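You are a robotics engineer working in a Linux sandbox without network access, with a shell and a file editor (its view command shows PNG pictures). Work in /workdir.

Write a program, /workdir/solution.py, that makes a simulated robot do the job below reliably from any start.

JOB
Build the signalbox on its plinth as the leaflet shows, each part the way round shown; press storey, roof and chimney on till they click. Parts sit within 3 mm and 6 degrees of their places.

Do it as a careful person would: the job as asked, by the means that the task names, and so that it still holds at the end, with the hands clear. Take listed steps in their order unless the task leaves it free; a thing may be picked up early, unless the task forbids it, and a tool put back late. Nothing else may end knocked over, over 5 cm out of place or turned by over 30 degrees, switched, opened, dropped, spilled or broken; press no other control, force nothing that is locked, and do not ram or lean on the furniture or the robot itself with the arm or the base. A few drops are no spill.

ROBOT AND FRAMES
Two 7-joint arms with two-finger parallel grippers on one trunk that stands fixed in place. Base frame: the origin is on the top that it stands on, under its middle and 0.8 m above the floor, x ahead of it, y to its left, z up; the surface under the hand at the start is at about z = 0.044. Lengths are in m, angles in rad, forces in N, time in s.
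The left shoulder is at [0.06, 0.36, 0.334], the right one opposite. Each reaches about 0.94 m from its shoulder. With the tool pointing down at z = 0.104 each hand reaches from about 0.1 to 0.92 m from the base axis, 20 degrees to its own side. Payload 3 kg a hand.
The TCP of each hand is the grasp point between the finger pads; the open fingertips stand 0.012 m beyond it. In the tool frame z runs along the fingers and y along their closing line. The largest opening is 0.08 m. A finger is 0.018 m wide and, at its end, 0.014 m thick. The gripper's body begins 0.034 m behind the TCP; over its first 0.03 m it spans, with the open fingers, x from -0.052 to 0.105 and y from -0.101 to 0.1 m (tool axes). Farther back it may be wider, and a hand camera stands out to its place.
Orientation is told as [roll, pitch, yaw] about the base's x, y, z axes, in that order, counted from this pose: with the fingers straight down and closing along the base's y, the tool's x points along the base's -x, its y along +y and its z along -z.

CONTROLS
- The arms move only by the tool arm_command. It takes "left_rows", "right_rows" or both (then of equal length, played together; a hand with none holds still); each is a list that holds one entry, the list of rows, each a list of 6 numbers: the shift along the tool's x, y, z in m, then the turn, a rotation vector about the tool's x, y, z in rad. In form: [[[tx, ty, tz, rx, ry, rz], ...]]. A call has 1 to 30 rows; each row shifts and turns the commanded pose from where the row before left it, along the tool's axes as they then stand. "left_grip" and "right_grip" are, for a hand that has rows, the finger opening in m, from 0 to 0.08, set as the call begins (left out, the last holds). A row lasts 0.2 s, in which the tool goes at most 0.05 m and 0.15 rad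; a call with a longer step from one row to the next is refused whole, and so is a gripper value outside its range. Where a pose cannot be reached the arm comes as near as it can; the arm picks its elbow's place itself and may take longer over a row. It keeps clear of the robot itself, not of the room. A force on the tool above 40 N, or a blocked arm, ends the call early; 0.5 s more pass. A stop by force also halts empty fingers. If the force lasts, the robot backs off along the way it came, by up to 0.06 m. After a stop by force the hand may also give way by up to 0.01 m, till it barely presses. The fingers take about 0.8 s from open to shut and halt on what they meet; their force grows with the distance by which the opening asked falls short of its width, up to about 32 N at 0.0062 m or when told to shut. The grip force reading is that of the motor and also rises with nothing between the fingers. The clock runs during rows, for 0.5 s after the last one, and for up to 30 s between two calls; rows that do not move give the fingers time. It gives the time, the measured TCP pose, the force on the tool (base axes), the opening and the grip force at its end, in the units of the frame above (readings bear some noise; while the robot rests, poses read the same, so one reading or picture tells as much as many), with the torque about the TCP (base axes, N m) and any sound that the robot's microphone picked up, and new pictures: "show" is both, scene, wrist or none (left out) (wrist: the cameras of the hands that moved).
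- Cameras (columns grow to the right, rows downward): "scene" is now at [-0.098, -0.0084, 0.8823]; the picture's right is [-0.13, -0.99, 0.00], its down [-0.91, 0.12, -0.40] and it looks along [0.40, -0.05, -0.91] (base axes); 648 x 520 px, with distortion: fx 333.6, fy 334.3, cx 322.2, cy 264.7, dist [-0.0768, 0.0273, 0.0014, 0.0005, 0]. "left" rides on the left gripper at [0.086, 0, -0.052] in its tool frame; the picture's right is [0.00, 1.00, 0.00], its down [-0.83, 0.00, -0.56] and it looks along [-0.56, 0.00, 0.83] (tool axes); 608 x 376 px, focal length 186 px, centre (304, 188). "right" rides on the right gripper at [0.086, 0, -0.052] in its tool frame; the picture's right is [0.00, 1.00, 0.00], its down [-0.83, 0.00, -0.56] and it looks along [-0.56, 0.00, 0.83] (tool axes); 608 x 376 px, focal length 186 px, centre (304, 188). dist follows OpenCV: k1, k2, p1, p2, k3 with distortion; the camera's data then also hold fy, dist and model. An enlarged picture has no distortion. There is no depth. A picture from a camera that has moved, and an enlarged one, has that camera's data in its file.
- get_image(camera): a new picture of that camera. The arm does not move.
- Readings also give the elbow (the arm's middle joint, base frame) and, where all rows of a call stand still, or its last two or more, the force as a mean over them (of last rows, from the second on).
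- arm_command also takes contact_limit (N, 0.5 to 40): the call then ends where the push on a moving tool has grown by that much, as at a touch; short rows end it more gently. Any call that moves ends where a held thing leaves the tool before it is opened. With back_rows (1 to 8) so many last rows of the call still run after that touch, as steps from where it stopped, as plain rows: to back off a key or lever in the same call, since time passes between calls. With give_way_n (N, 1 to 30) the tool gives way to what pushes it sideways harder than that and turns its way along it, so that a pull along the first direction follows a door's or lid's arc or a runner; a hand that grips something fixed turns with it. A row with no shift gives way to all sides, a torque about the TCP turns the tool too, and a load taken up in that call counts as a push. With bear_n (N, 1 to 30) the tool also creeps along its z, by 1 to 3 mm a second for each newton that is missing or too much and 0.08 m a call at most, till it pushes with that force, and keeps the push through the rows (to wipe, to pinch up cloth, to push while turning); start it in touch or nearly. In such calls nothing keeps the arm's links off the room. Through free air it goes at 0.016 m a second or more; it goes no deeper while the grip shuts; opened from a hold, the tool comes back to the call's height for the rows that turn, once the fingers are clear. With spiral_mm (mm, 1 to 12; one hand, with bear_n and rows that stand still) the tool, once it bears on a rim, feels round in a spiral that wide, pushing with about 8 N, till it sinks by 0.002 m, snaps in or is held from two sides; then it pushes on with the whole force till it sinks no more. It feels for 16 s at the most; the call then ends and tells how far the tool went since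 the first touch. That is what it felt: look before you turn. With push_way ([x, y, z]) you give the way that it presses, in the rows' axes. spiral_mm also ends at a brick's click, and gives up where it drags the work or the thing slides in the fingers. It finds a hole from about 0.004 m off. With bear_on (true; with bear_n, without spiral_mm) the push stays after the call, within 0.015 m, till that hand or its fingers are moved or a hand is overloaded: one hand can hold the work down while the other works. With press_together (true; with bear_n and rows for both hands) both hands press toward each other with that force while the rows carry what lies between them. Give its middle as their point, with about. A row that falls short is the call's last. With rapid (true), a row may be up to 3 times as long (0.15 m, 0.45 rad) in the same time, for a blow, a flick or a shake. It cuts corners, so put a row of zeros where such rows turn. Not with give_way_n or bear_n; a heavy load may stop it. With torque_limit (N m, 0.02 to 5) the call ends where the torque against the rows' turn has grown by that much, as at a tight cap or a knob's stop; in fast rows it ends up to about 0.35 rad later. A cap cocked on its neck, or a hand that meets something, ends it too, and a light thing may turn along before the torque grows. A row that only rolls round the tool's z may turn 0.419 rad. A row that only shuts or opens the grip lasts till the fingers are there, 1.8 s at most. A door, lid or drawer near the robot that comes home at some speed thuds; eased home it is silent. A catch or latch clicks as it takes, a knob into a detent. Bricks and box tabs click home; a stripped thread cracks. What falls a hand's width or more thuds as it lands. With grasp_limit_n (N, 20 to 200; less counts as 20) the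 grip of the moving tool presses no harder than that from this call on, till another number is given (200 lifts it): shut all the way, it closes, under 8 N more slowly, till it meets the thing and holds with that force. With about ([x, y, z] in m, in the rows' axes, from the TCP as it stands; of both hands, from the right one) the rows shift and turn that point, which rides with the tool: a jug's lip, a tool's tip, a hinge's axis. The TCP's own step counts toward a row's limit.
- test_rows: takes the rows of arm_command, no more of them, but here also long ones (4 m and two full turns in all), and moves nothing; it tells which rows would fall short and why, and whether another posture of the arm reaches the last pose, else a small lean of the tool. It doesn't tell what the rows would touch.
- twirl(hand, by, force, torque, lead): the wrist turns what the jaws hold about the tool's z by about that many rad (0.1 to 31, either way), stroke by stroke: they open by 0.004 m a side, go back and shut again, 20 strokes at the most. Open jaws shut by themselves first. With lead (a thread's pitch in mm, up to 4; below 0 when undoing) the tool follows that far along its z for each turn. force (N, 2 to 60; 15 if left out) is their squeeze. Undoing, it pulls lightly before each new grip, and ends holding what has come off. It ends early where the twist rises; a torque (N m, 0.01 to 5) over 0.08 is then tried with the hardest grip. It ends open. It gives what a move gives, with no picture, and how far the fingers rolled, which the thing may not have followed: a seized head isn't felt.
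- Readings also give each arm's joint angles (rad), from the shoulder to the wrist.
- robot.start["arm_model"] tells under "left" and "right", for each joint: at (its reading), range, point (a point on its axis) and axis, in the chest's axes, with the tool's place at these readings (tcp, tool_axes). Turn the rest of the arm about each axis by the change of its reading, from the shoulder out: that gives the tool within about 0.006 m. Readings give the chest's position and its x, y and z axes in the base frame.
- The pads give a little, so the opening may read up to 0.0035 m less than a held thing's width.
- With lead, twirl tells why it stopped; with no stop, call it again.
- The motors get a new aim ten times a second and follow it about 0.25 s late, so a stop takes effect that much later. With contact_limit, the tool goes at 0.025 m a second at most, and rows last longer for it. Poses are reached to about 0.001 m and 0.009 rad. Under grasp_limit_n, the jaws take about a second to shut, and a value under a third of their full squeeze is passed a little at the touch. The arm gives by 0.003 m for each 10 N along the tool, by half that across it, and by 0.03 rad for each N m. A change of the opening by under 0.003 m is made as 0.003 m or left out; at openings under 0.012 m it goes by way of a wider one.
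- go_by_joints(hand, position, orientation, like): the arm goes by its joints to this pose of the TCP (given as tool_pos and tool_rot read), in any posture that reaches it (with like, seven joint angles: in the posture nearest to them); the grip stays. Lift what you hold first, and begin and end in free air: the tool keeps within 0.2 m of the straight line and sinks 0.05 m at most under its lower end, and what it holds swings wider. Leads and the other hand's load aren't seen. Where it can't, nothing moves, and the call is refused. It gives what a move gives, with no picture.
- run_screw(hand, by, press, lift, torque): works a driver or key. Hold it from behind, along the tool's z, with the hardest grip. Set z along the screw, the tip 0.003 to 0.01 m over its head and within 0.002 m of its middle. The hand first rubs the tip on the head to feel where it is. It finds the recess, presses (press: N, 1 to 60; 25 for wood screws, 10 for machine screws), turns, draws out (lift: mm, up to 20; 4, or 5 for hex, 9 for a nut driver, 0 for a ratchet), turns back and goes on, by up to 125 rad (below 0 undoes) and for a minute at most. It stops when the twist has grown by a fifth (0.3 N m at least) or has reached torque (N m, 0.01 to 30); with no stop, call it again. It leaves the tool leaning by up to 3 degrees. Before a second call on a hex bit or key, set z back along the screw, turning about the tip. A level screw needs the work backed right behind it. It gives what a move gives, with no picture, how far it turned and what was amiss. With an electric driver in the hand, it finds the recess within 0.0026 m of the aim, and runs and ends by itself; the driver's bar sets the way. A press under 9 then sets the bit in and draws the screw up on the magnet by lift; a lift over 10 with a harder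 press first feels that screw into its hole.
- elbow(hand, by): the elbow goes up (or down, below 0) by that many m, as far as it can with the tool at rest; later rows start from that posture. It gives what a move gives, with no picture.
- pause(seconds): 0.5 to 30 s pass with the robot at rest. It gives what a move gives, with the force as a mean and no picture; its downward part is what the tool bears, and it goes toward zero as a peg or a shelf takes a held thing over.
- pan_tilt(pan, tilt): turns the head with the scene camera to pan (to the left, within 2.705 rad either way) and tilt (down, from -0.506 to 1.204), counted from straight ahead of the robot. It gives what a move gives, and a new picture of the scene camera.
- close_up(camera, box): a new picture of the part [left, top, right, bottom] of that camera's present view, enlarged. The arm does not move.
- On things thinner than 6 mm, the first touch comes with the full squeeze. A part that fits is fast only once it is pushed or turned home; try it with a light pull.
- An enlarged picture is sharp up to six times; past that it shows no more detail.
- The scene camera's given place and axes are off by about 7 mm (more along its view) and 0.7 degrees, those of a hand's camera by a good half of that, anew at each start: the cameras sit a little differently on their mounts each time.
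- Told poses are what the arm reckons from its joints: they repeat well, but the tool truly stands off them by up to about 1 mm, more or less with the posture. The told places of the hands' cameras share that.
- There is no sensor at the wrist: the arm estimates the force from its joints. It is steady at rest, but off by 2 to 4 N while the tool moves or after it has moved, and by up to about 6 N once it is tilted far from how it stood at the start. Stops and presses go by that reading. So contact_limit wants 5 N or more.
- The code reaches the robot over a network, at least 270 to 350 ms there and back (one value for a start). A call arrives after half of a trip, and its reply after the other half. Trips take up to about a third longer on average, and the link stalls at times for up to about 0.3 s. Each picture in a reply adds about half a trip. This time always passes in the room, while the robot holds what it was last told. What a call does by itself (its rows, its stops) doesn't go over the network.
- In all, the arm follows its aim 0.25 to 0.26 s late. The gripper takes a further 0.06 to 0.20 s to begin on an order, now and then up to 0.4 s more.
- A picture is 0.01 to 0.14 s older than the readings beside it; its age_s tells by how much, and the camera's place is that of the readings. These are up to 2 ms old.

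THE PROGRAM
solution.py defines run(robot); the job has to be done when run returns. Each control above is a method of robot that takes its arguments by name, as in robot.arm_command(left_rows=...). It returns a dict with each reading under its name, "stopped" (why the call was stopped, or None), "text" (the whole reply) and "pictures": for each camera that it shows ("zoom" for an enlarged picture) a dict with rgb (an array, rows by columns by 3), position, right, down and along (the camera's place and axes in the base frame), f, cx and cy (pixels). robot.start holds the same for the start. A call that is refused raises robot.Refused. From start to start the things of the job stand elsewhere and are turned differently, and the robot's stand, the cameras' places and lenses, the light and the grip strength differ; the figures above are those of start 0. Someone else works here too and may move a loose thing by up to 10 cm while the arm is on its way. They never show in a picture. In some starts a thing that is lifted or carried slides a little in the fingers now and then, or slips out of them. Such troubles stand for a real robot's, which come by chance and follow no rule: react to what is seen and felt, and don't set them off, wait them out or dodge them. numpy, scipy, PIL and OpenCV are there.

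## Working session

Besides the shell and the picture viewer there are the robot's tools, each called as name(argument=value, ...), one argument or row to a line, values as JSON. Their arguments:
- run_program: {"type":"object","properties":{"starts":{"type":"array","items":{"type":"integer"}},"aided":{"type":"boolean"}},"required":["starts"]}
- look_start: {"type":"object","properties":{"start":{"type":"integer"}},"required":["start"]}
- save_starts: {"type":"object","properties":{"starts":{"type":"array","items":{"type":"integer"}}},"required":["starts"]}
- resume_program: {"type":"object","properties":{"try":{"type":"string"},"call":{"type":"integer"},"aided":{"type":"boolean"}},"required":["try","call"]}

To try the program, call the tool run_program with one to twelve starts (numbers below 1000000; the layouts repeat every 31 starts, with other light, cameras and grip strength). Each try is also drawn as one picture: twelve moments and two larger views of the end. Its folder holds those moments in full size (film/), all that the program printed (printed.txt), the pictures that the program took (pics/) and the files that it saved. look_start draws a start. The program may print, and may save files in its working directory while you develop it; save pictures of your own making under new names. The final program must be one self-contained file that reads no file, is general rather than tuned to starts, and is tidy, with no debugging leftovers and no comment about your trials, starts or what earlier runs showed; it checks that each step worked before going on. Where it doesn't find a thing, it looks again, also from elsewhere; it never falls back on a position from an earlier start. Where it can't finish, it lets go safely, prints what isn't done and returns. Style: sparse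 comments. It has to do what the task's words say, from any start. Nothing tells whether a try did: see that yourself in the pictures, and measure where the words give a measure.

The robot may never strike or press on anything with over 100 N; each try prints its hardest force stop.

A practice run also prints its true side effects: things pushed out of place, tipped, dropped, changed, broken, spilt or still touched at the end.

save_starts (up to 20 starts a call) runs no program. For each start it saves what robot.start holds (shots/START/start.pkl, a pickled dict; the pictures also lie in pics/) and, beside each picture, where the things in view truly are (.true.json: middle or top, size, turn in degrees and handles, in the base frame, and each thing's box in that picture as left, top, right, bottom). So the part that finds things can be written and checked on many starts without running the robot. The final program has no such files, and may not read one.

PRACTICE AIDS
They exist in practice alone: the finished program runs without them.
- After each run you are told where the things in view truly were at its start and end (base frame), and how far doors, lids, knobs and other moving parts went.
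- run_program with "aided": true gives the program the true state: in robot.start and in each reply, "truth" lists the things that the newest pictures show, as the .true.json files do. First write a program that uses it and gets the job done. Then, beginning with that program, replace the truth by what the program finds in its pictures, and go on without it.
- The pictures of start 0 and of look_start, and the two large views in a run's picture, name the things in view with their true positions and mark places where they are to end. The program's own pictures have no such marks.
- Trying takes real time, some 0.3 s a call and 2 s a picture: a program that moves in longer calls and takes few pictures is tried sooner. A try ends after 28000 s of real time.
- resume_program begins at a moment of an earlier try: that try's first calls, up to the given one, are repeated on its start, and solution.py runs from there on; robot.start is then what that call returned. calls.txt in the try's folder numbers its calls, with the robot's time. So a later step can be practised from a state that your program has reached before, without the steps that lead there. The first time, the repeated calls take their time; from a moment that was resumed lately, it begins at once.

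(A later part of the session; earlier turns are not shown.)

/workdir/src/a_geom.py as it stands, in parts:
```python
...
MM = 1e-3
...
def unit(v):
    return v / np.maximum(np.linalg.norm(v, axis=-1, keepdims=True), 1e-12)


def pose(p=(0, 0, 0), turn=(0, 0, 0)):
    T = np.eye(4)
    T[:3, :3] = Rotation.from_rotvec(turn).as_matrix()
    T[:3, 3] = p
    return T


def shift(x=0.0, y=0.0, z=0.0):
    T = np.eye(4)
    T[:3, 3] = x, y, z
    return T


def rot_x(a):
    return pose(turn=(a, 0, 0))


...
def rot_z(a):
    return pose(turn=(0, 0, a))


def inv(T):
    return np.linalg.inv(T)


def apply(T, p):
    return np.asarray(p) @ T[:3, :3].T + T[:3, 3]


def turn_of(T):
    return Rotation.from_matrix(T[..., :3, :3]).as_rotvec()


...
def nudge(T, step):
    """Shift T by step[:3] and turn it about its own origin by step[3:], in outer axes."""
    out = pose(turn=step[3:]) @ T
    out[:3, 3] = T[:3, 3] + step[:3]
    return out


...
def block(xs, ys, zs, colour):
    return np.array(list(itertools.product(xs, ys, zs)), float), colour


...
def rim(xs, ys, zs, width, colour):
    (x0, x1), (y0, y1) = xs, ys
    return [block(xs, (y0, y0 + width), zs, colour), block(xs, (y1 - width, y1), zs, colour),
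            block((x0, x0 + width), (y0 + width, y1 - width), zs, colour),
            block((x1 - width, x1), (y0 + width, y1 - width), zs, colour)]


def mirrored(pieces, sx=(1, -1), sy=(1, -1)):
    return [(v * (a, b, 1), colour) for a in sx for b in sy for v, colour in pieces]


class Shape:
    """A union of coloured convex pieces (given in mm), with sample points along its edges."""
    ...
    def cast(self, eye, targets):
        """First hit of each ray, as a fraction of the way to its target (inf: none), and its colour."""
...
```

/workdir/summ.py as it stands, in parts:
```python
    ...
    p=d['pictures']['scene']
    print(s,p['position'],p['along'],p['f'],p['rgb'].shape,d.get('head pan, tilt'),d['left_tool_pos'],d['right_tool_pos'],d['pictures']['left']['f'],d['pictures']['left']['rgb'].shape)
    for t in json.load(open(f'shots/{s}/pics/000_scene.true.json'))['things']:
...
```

```bash
cd /workdir; python3 - <<'E'
import pickle,numpy as np
from lib0 import pose
np.set_printoptions(precision=5,suppress=True)
X=[]
for s in range(31):
    d=pickle.load(open(f'shots/{s}/start.pkl','rb'))
    for h in('left','right'):
        p=d['pictures'][h];T=pose(d[h+'_tool_pos'],d[h+'_tool_rot'])
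        C=np.eye(4);C[:3,:3]=np.c_[p['right'],p['down'],p['along']];C[:3,3]=p['position']
        X.append(np.linalg.inv(T)@C)
print(np.mean(X,0),np.std(X,0).max())
E
cat > dev.py <<'E'
import pickle,sys,os
exec(open('/workdir/src/a_geom.py').read())
np.set_printoptions(precision=3,suppress=True,linewidth=160)
def load(run): return pickle.load(open(f'/workdir/runs/{run}/log.pkl','rb'))
class V:
    def __init__(s,l):
        p=l['pic'];s.l=l;s.hand=l['cam'];s.rgb=p['rgb'];s.f=p['f'];s.c=np.array([p['cx'],p['cy']])-HALF
        C=np.eye(4);C[:3,:3]=Rotation.from_matrix(np.c_[p['right'],p['down'],p['along']]).as_matrix();C[:3,3]=p['position'];s.told=C
        s.img=cv2.GaussianBlur(np.sqrt(s.rgb.astype(np.float32)/255+0.01),(0,0),0.8);s.fix=np.eye(4)
    @property
    def T(s): return s.told@s.fix
    def proj(s,P):
        q=apply(inv(s.T),P);return q[:,:2]/q[:,2:]*s.f+s.c
    def ray(s,uv): return s.T[:3,:3]@np.r_[(np.array(uv)-s.c)/s.f,1]
HALF=0.5
def visible(sh,T,v):
    eye=apply(inv(T),v.T[:3,3]);t,_=sh.cast(eye,sh.points)
    d=np.linalg.norm(sh.points-eye,axis=1)
    ok=(1-t)*d<0.3*MM
    to=eye-sh.points
    sil=(sh.normal_a*to).sum(1)*(sh.normal_b*to).sum(1)<0
    return ok&(~sh.smooth|sil)
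def draw(v,items,scale=2,crop=True,gain=1.4,margin=25):
    im=cv2.resize(np.clip(255*(v.rgb[...,::-1]/255.)**(1/gain),0,255).astype(np.uint8),None,fx=scale,fy=scale,interpolation=cv2.INTER_CUBIC)
    allp=[]
    for sh,T in items:
        ok=visible(sh,T,v);uv=(v.proj(apply(T,sh.points[ok]))+0.5)*scale-0.5;allp.append(uv)
        for u in uv:
            if abs(u).max()<1e4: cv2.circle(im,(int(u[0]*16),int(u[1]*16)),14,(255,255,0),-1,cv2.LINE_AA,4)
    if crop:
        a=np.vstack(allp);lo=np.clip(a.min(0)-margin,0,None).astype(int);hi=(a.max(0)+margin).astype(int)
        im=im[lo[1]:hi[1],lo[0]:hi[0]]
    return im
def tile(ims,out,W=1800):
    rows=[[]];w=0
    for i in ims:
        if i.size==0: continue
        if w+i.shape[1]>W and rows[-1]: rows.append([]);w=0
        rows[-1].append(i);w+=i.shape[1]
    Wm=max(sum(i.shape[1] for i in r) for r in rows)
    M=np.zeros((sum(max(i.shape[0] for i in r) for r in rows),Wm,3),np.uint8);y=0
    for r in rows:
        x=0
        for i in r: M[y:y+i.shape[0],x:x+i.shape[1]]=i;x+=i.shape[1]
        y+=max(i.shape[0] for i in r)
    cv2.imwrite(out,M)
def match(v,P,D,R):
    u=v.proj(P);t=unit(v.proj(P+D*1e-4)-u);n=np.c_[-t[:,1],t[:,0]]
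    s=np.arange(-R-2,R+2.01,1.0)
    g=u[:,None,None]+s[None,:,None,None]*n[:,None,None]+np.array([-3,-1.5,0,1.5,3])[None,None,:,None]*t[:,None,None]
    g=g.reshape(len(P),-1,2).astype(np.float32)
    pr=cv2.remap(v.img,g[...,0],g[...,1],cv2.INTER_LINEAR,borderMode=cv2.BORDER_REPLICATE).reshape(len(P),len(s),5,3).mean(2)
    e=np.linalg.norm(pr[:,2:]-pr[:,:-2],axis=2);s=s[1:-1]
    pk=(e[:,1:-1]>=e[:,:-2])&(e[:,1:-1]>e[:,2:])
    sc=np.where(pk,np.minimum(e[:,1:-1],0.12)*np.exp(-0.5*(s[1:-1]/(0.55*R))**2),0)
    k=sc.argmax(1)+1;i=np.arange(len(P))
    a,b,c=e[i,k-1],e[i,k],e[i,k+1]
    off=s[k]+np.clip(0.5*(a-c)/np.minimum(a-2*b+c,-1e-9),-.5,.5)
    w=np.clip((b-0.012)/0.04,0,1)*(sc.max(1)>0)*(u>3).all(1)*(u<np.array(v.rgb.shape[1::-1])-4).all(1)
    return u+off[:,None]*n,n,w
def bundle(make,par,free,T,views,Rs,calib=(),jitter=0,verbose=True,prior=1.0):
    """make(par)->pieces. Fits pose, free params, camera fixes, optional per-view jitter."""
    par=dict(par);hands=list(calib)
    for R in Rs:
        pcs=make(par);sh=Shape(pcs,2.0)
        # derivative of edge points wrt params through the corners of their pieces
        dP=[]
        if free:
            V0=[p[0] for p in pcs]
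            own=np.zeros(len(sh.points),int);ia=own.copy();ib=own.copy();fr=np.zeros(len(own));best=np.full(len(own),1e9)
            Pm=sh.points/MM
            for k,vv in enumerate(V0):
                near=np.where(((Pm>=vv.min(0)-1e-4)&(Pm<=vv.max(0)+1e-4)).all(1))[0]
                for i,j in itertools.combinations(range(len(vv)),2):
                    r=vv[j]-vv[i];L2=r@r
                    if L2<1e-12 or not len(near): continue
                    c=near[np.abs(sh.runs[near]@r)>np.sqrt(L2)*(1-1e-6)]
                    if not len(c): continue
                    f=(Pm[c]-vv[i])@r/L2;d=np.linalg.norm(Pm[c]-vv[i]-f[:,None]*r,axis=1)+10*((f<0)|(f>1))
                    m=d<best[c]-1e-7;c2=c[m];best[c2]=d[m];own[c2]=k;ia[c2]=i;ib[c2]=j;fr[c2]=f[m]
            off=np.cumsum([0]+[len(x) for x in V0]);A0=np.vstack(V0)
            for name in free:
                dV=(np.vstack([p[0] for p in make({**par,name:par[name]+0.01})])-A0)/0.01
                dP.append((dV[off[own]+ia]*(1-fr[:,None])+dV[off[own]+ib]*fr[:,None])*MM)
        nv=len(views);NP=6+len(free)+6*len(hands)+(3*nv if jitter else 0)
        Js,rs,ws=[],[],[]
        for vi,v in enumerate(views):
            ok=visible(sh,T,v);P=apply(T,sh.points[ok]);D=sh.runs[ok]@T[:3,:3].T
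            Rv=max(2,int(round(R*MM*v.f/np.linalg.norm(T[:3,3]-v.T[:3,3]))))
            q,n,w=match(v,P,D,Rv)
            C=v.T;pc=apply(inv(C),P);u=v.proj(P)
            gc=np.c_[n*v.f/pc[:,2:],-(n*pc[:,:2]).sum(1)*v.f/pc[:,2]**2];g=gc@C[:3,:3].T
            J=np.zeros((len(P),NP));J[:,:3]=g;J[:,3:6]=np.cross(P-T[:3,3],g)
            for k,d in enumerate(dP): J[:,6+k]=(g*(d[ok]@T[:3,:3].T)).sum(1)
            if v.hand in hands:
                o=6+len(free)+6*hands.index(v.hand);J[:,o:o+3]=-gc;J[:,o+3:o+6]=-np.cross(pc,gc)
            if jitter: o=NP-3*nv+3*vi;J[:,o:o+3]=-g
            Js.append(J);rs.append(((q-u)*n).sum(1));ws.append(np.c_[w,np.full(len(w),max(0.6,Rv/3))])
        J=np.vstack(Js);r=np.concatenate(rs);w,sg=np.vstack(ws).T
        pri=np.r_[[1e2]*3,[1]*3,[prior]*len(free),([1/0.005**2]*3+[1/0.01**2]*3)*len(hands),[1/(jitter or 1)**2]*(3*nv if jitter else 0)]
        x0=np.zeros(NP)
        if jitter: x0[-3*nv:]=np.concatenate([getattr(v,'jit',np.zeros(3)) for v in views])
        x=np.zeros(NP)
        for it in range(5):
            W=w/(1+((r-J@x)/sg)**2)**2/sg**2
            x=np.linalg.solve((J.T*W)@J+np.diag(pri),J.T@(W*r)-pri*x0)
        T=nudge(T,x[:6])
        for k,name in enumerate(free): par[name]+=x[6+k]
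        for vi,v in enumerate(views):
            if v.hand in hands: o=6+len(free)+6*hands.index(v.hand);v.fix=v.fix@pose(x[o:o+3],x[o+3:o+6])
            if jitter: o=NP-3*nv+3*vi;v.told[:3,3]+=x[o:o+3];v.jit=x0[o:o+3]+x[o:o+3]
    if verbose:
        res=r-J@x;print('inl',(w*(abs(res)<1)).sum()/len(w),'med',np.median(abs(res[w>0.5])),'T',T[:3,3]*1e3,Rotation.from_matrix(T[:3,:3]).as_euler('xyz',True))
        print({k:round(float(par[k]),2) for k in free})
    return T,par
E
cat > m_plinth.py <<'E'
from dev import *
def make(p):
    post=[block((p['px0'],p['px1']),(p['py0'],p['py1']),(0,p['h']),1)]
    # lips of the groove for the long wall, and for the short wall
    post+=[block((p['lx'],p['px0']),(p['gy1'],p['py1']),(0,p['h2']),1),block((p['lx'],p['px0']),(p['iy'],p['gy0']),(0,p['h2']),1)]
    post+=[block((p['gx1'],p['px1']),(p['ly'],p['py0']),(0,p['h2']),1),block((p['ix'],p['gx0']),(p['ly'],p['py0']),(0,p['h2']),1)]
    return [block((p['x0'],p['x1']),(-p['y0'],p['y1']),(-8,0),1)]+mirrored(post)+rim((p['sx0'],p['sx1']),(p['sy0'],p['sy1']),(0,p['sh']),p['sw'],1)
par=dict(x0=-71,x1=99,y0=48,y1=48,px0=49,px1=56,py0=22,py1=29,h=62,h2=62,lx=46,ly=19,gy1=27.3,gy0=22,iy=19,gx1=54.3,gx0=49,ix=46,sx0=58,sx1=86,sy0=-41,sy1=31,sh=4,sw=2.5)
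if __name__=='__main__':
    L=load('005_start1');vs=[V(l) for l in L if l['cam']=='left' and l['pic']['f']>300]
    T=shift(0.429,0.032,0.022)@rot_z(-np.pi/2)
    T,p=bundle(make,par,[],T,vs,[6,6,5,4,3,3,2,2],calib=['left'])
    T,p=bundle(make,par,['x0','x1','y0','y1','px1','py1','h','sx0','sx1','sy0','sy1'],T,vs,[3,3,2,2,1.5,1,1],calib=['left'],jitter=0.0005)
    print(vs[0].fix,[v.jit*1e3 for v in vs])
    sh=Shape(make(p),2)
    tile([draw(v,[(sh,T)],2) for v in (vs[1],vs[2])],'v/a.png')
E
time python3 m_plinth.py
```

```text
[[ 0.00015 -0.82678 -0.56254  0.08646]
 [ 1.       0.00012  0.00009  0.00018]
 [-0.00001 -0.56255  0.82678 -0.052  ]
 [ 0.       0.       0.       1.     ]] 0.0011596681250726896
inl 0.2979692073498802 med 1.3614930867229558 T [428.883  30.16   21.221] [ -1.873   0.531 -89.25 ]
{}
inl 0.40213130951403003 med 0.8353574209308328 T [428.982  29.63   22.911] [ -1.341  -0.137 -87.949]
{'x0': -72.1, 'x1': 96.92, 'y0': 47.46, 'y1': 45.75, 'px1': 54.45, 'py1': 29.79, 'h': 59.62, 'sx0': 57.05, 'sx1': 83.75, 'sy0': -41.34, 'sy1': 29.0}
[[ 0.999  0.032  0.014 -0.002]
 [-0.031  0.999 -0.045  0.009]
 [-0.015  0.044  0.999  0.001]
 [ 0.     0.     0.     1.   ]] [array([-0.152,  0.013, -0.694]), array([0.185, 0.165, 0.937]), array([-0.17 ,  0.157, -0.633]), array([-0.137, -0.702, -0.256]), array([ 0.581, -0.093,  0.153]), array([ 0.302,  0.242, -0.42 ]), array([-0.608,  0.218,  0.913])]
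real	0m5.380s
user	0m10.068s
sys	0m0.208s
```

View /workdir/v/a.png

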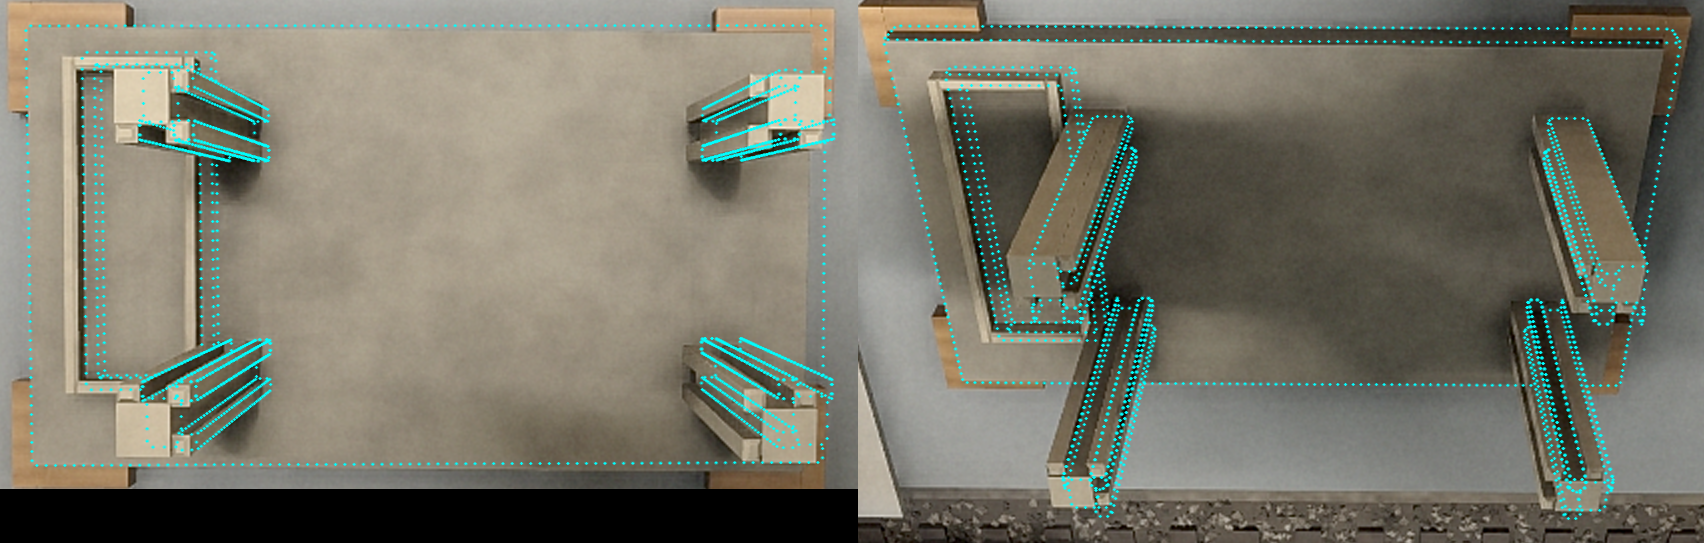

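```bash
cd /workdir; cat > calib_dev.py <<'E'
from dev import *
from scipy.optimize import least_squares
def sift_calib(vs,verbose=True):
    sift=cv2.SIFT_create(contrastThreshold=0.02);F=[]
    for v in vs:
        g=cv2.cvtColor(v.rgb,cv2.COLOR_RGB2GRAY);k,d=sift.detectAndCompute(g,None)
        uv=np.array([a.pt for a in k])-0.25
        F.append((np.c_[(uv-v.c)/v.f,np.ones(len(uv))],d))
    M=[];bf=cv2.BFMatcher()
    for i,j in itertools.combinations(range(len(vs)),2):
        if np.linalg.norm(vs[i].told[:3,3]-vs[j].told[:3,3])<0.02: continue
        for a,b in bf.knnMatch(F[i][1],F[j][1],k=2):
            if a.distance<0.7*b.distance: M.append((i,j,*F[i][0][a.queryIdx],*F[j][0][a.trainIdx]))
    M=np.array(M);I=M[:,0].astype(int);Jx=M[:,1].astype(int);fs=np.array([v.f for v in vs]);told=np.array([v.told for v in vs])
    def res(x,full=False):
        C=told@pose(x[:3],x[3:6]);C[:,:3,3]+=x[6:].reshape(-1,3)
        a=unit(np.einsum('nij,nj->ni',C[I,:3,:3],M[:,2:5]));b=unit(np.einsum('nij,nj->ni',C[Jx,:3,:3],M[:,5:8]))
        n=np.cross(a,b);base=C[Jx,:3,3]-C[I,:3,3];n2=(n*n).sum(1)
        s=(np.cross(base,b)*n).sum(1)/n2;t=(np.cross(base,a)*n).sum(1)/n2
        d=(base*n).sum(1)/np.sqrt(n2)
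        e=d/np.hypot(s/fs[I],t/fs[Jx])
        return (e,s,t) if full else e
    x=np.zeros(6+3*len(vs));e,s,t=res(x,True);keep=(s>0.12)&(t>0.12)&(s<0.8)&(abs(e)<25)
    for sc in (5,1.5,0.5):
        f=lambda x:np.r_[res(x)[keep],x[:3]/0.004*sc,x[3:6]/0.008*sc,x[6:]/0.0002*sc]
        x=least_squares(f,x,loss='cauchy',f_scale=sc,x_scale=1e-3).x
    e=res(x)[keep]
    if verbose: print(len(e),'matches; inl',(abs(e)<1).mean(),'med',np.median(abs(e)),'fix mm',x[:3]*1e3,'deg',x[3:6]/DEG,'jit',abs(x[6:]).max()*1e3)
    for v in vs: v.fix=pose(x[:3],x[3:6])
    return x[:6]
if __name__=='__main__':
    L=load('005_start1');vs=[V(l) for l in L if l['cam']=='left']
    sift_calib(vs);sift_calib([v for v in vs if v.f<300]);sift_calib([v for v in vs if v.f>300])
    L=load('006_start1')
    sift_calib([V(l) for l in L[6:31]]);sift_calib([V(l) for l in L[35:52]])
E
time python3 calib_dev.py
```

```text
418 matches; inl 0.7464114832535885 med 0.25504220940193556 fix mm [  2.462   0.871 -10.   ] deg [ 0.457  0.284 -0.497] jit 0.22909972851344812
223 matches; inl 0.8116591928251121 med 0.21503527613401552 fix mm [ 1.488  0.786 -1.561] deg [ 0.457  0.456 -0.562] jit 0.06704960116875365
158 matches; inl 0.6962025316455697 med 0.2813172274939364 fix mm [ 2.782  0.577 -6.887] deg [ 0.408  0.198 -0.238] jit 0.28049387709257034
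372 matches; inl 0.4220430107526882 med 3.092774605635868 fix mm [-1.463  2.546  0.42 ] deg [ 0.037  0.242 -0.265] jit 0.8240878318594299
158 matches; inl 0.4620253164556962 med 1.209800821753698 fix mm [ 1.626  0.083 -6.607] deg [0.256 0.415 0.025] jit 2.142067796619769
real	0m10.501s
user	0m16.410s
sys	0m0.900s
```

```bash
cd /workdir; cat > t.py <<'E'
from m_plinth import *
L=load('005_start1');vs=[V(l) for l in L if l['cam']=='left' and l['pic']['f']>300]
for v in vs: v.fix=pose(np.array([2,0.8,-2])*MM,np.array([0.45,0.35,-0.5])*DEG)
def ortho(v,T,z,xr,yr,res=0.2):
    X,Y=np.meshgrid(np.arange(*xr,res),np.arange(yr[1],yr[0],-res))
    uv=v.proj(apply(T,np.c_[X.ravel(),Y.ravel(),np.full(X.size,z)]*MM)).reshape(*X.shape,2).astype(np.float32)
    im=cv2.remap(np.clip(255*(v.rgb[...,::-1]/255.)**(1/1.3),0,255).astype(np.uint8),uv[...,0],uv[...,1],cv2.INTER_CUBIC)
    for x in range(int(np.ceil(xr[0]/10))*10,xr[1],10):
        c=int((x-xr[0])/res);cv2.line(im,(c,0),(c,8),(0,255,255));cv2.putText(im,str(x),(c-8,20),0,0.35,(0,255,255))
    for y in range(int(np.ceil(yr[0]/10))*10,yr[1],10):
        c=int((yr[1]-y)/res);cv2.line(im,(0,c),(8,c),(0,255,255));cv2.putText(im,str(y),(10,c+4),0,0.35,(0,255,255))
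    return im
if __name__=='__main__':
    T=shift(0.429,0.032,0.022)@rot_z(-np.pi/2)
    tile([ortho(vs[1],T,0,(-85,110),(-60,60),0.22),ortho(vs[1],T,62,(-70,70),(-40,40),0.16)],'v/a.png')
E
python3 t.py
```

```text
(no output)
```

View /workdir/v/a.png

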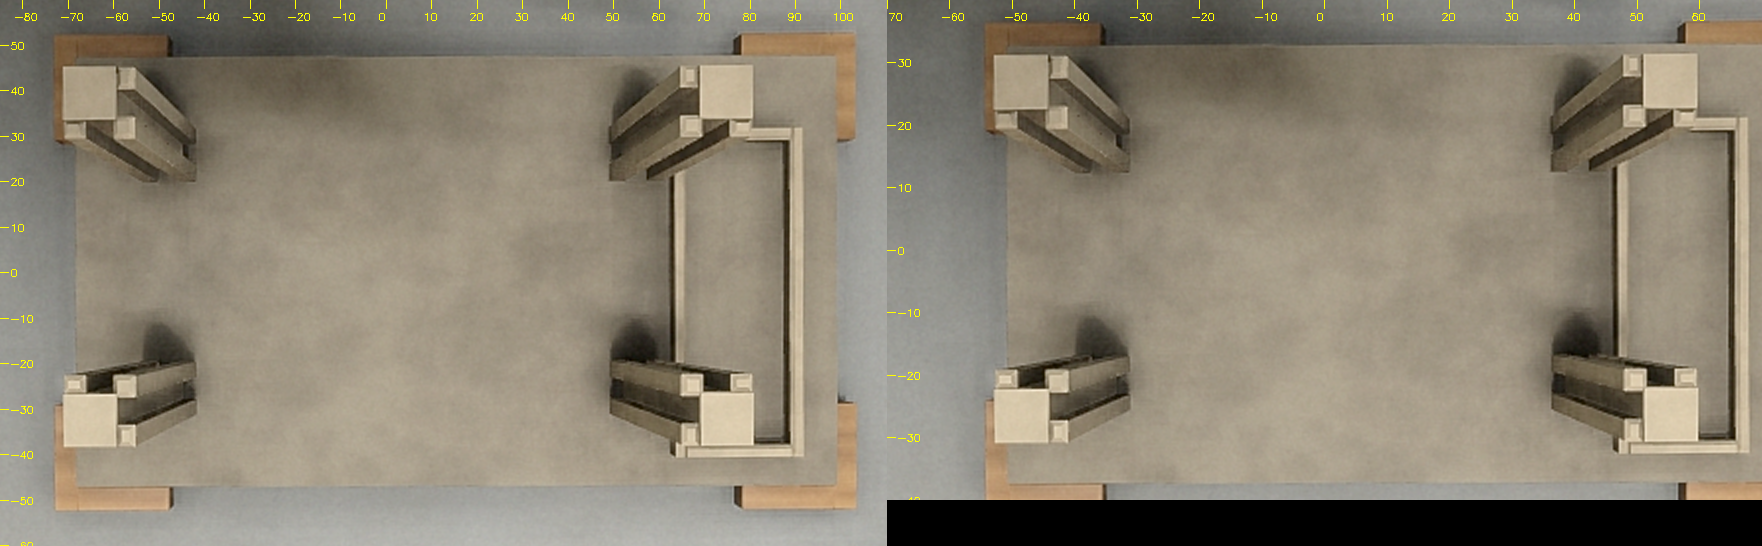

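```bash
cd /workdir; python3 - <<'E'
s=open('dev.py').read()
s=s.replace("""        if jitter: x0[-3*nv:]""","""        for hi,hh in enumerate(hands):
            fx=[v.fix for v in views if v.hand==hh][0];o=6+len(free)+6*hi;x0[o:o+6]=np.r_[fx[:3,3],turn_of(fx)]
        if jitter: x0[-3*nv:]""")
open('dev.py','w').write(s)
E
cat > m_plinth.py <<'E'
from dev import *
def taper(xs,ys,z0,z1,c,colour):
    a=np.array(list(itertools.product(xs,ys,[z0,z1-c])),float)
    b=np.array(list(itertools.product((xs[0]+c*0.5,xs[1]-c*0.5),(ys[0]+c*0.5,ys[1]-c*0.5),[z1])),float)
    return np.vstack([a,b]),colour
def make(p):
    post=[block((p['px0'],p['px1']),(p['py0'],p['py1']),(0,p['h']),1)]
    post+=[block((p['lx'],p['px0']),(p['gy1'],p['py1']),(0,p['h2']),1),block((p['lx'],p['gx0']),(p['ly'],p['gy0']),(0,p['h2']),1)]
    post+=[block((p['gx1'],p['px1']),(p['ly'],p['py0']),(0,p['h2']),1)]
    return [block((p['x0'],p['x0']+170),(-48,48),(-8,0),1)]+mirrored(post)+rim((p['sx0'],p['sx1']),(p['sy0'],p['sy1']),(0,p['sh']),p['sw'],1)
par=dict(x0=-73,px0=48.6,px1=57,py0=22.6,py1=31.2,h=62,h2=61,lx=45.5,ly=19.5,gy1=27.6,gy0=22.6,gx1=53.6,gx0=48.6,sx0=60,sx1=89,sy0=-40.5,sy1=32,sh=4,sw=2.5)
if __name__=='__main__':
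    L=load('005_start1');vs=[V(l) for l in L if l['cam']=='left' and l['pic']['f']>300]
    for v in vs: v.fix=pose(np.array([2,0.8,-4])*MM,np.array([0.45,0.35,-0.5])*DEG)
    T=shift(0.429,0.030,0.022)@rot_z(-np.pi/2)
    T,p=bundle(make,par,[],T,vs,[3,3,2,2,2],calib=['left'])
    T,p=bundle(make,par,['x0','px1','py1','h','sx0','sx1','sy0','sy1'],T,vs,[2,2,1.5,1,1],calib=['left'],jitter=0.0005)
    T,p=bundle(make,p,list(par),T,vs,[1,1,1,1],calib=['left'],jitter=0.0005)
    print(vs[0].fix[:3,3]*1e3,turn_of(vs[0].fix)/DEG,[v.jit*1e3 for v in vs])
    sh=Shape(make(p),2)
    tile([draw(v,[(sh,T)],2) for v in (vs[1],vs[3])],'v/a.png')
    L=load('006_start1');vs=[V(l) for l in L[6:12]]
    for v in vs: v.fix=pose(np.array([-1.5,2.5,0])*MM,np.array([0,0.24,-0.26])*DEG)
    T=shift(0.429,0.030,0.022)@rot_z(-np.pi/2)
    T,p=bundle(make,p,[],T,vs,[4,4,3,3,2,2,2,1,1],calib=['right'],jitter=0.0005)
    print(vs[0].fix[:3,3]*1e3,turn_of(vs[0].fix)/DEG,[v.jit*1e3 for v in vs])
E
time python3 m_plinth.py
```

```text
inl 0.5872807147730831 med 0.8049837424815237 T [429.302  29.022  21.866] [ -0.105   0.255 -90.537]
{}
inl 0.667997983049654 med 0.5372202786574708 T [429.252  29.013  21.762] [ -0.088   0.049 -89.928]
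{'x0': -73.11, 'px1': 57.17, 'py1': 31.6, 'h': 61.55, 'sx0': 59.66, 'sx1': 87.44, 'sy0': -40.4, 'sy1': 31.47}
inl 0.8272129481524485 med 0.15749067285867369 T [429.304  28.735  24.184] [ -0.013  -0.105 -89.949]
{'x0': -73.01, 'px0': 49.09, 'px1': 57.99, 'py0': 23.07, 'py1': 31.97, 'h': 60.24, 'h2': 59.42, 'lx': 46.09, 'ly': 20.06, 'gy1': 28.39, 'gy0': 23.66, 'gx1': 54.41, 'gx0': 49.64, 'sx0': 59.61, 'sx1': 87.68, 'sy0': -41.02, 'sy1': 31.17, 'sh': 4.48, 'sw': 2.75}
[ 2.333  0.454 -7.784] [ 0.399  0.319 -0.411] [array([-0.088,  0.227,  0.042]), array([0.155, 0.008, 0.131]), array([-0.03 , -0.066, -0.05 ]), array([-0.135, -0.079, -0.175]), array([-0.132, -0.074, -0.063]), array([ 0.195, -0.158,  0.145]), array([ 0.035,  0.141, -0.031])]
inl 0.7933304708545598 med 0.20870489784342713 T [429.279  29.34   23.752] [ -0.04   -0.024 -90.004]
{}
[-1.814  3.201 -0.   ] [0.107 0.308 0.054] [array([-0.044,  0.157,  0.011]), array([ 0.06 , -0.069, -0.171]), array([-0.042, -0.179,  0.086]), array([ 0.1  , -0.008,  0.362]), array([-0.097,  0.047, -0.034]), array([ 0.022,  0.051, -0.254])]
real	0m5.150s
user	0m9.624s
sys	0m0.347s
```

View /workdir/v/a.png

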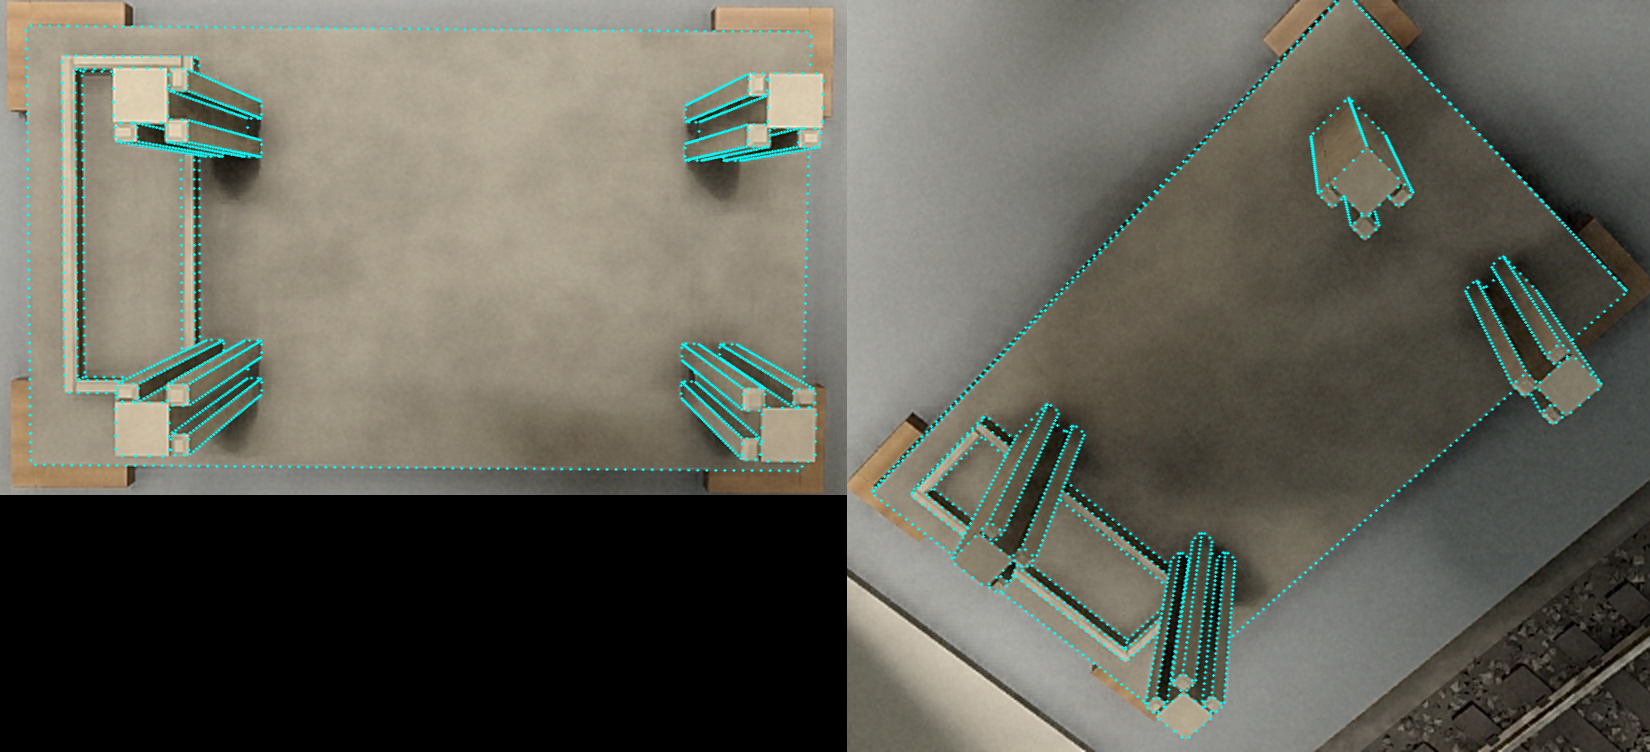

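```bash
cd /workdir
cat >> dev.py <<'E'
FIX1={'left':pose(np.array([2.33,.45,-7.8])*MM,np.array([.40,.32,-.41])*DEG),'right':pose(np.array([-1.81,3.2,0])*MM,np.array([.107,.308,.054])*DEG)}
def V1(l):
    v=V(l);v.fix=FIX1.get(v.hand,np.eye(4));return v
def onplane(v,uv,n,d):
    r=v.ray(uv);o=v.T[:3,3];n=np.array(n,float);return o+r*(d-n@o)/(n@r)
def tri(obs):
    A=np.zeros((3,3));b=np.zeros(3)
    for v,uv in obs:
        r=unit(v.ray(uv));M=np.eye(3)-np.outer(r,r);A+=M;b+=M@v.T[:3,3]
    return np.linalg.solve(A,b)
def ortho(v,T,z,xr,yr,res=0.2,step=10,gain=1.3):
    X,Y=np.meshgrid(np.arange(*xr,res),np.arange(yr[1],yr[0],-res))
    uv=v.proj(apply(T,np.c_[X.ravel(),Y.ravel(),np.full(X.size,z)]*MM)).reshape(*X.shape,2).astype(np.float32)
    im=cv2.remap(np.clip(255*(v.rgb[...,::-1]/255.)**(1/gain),0,255).astype(np.uint8),uv[...,0],uv[...,1],cv2.INTER_CUBIC)
    for x in range(int(np.ceil(xr[0]/step))*step,xr[1],step):
        c=int((x-xr[0])/res);cv2.line(im,(c,0),(c,8),(0,255,255));cv2.putText(im,str(x),(c-8,20),0,0.35,(0,255,255));im[::6,c]=(0,255,255)
    for y in range(int(np.ceil(yr[0]/step))*step,yr[1],step):
        c=min(int((yr[1]-y)/res),len(im)-1);cv2.line(im,(0,c),(8,c),(0,255,255));cv2.putText(im,str(y),(10,c+4),0,0.35,(0,255,255));im[c,::6]=(0,255,255)
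    return im
E
cat > t.py <<'E'
from dev import *
from lib0 import pose as P0
L=load('006_start1')
XZ=rot_x(np.pi/2)
v=V1(L[0]);a=ortho(v,L[0]['TL']@XZ,0,(-110,130),(-230,20),0.5,20)
v=V1(L[1]);b=ortho(v,L[1]['TL']@rot_z(np.pi/2)@XZ,0,(-130,130),(-230,20),0.5,20)
v=V1(L[52]);c=ortho(v,shift(0,-0.097,0)@XZ,0,(300,600),(-20,300),0.7,20)
v=V1(L[4]);d=ortho(v,np.eye(4),0,(-100,900),(-500,700),1.6,100)
tile([a,b,c,d],'v/a.png',1500)
E
python3 t.py
```

```text
(no output)
```

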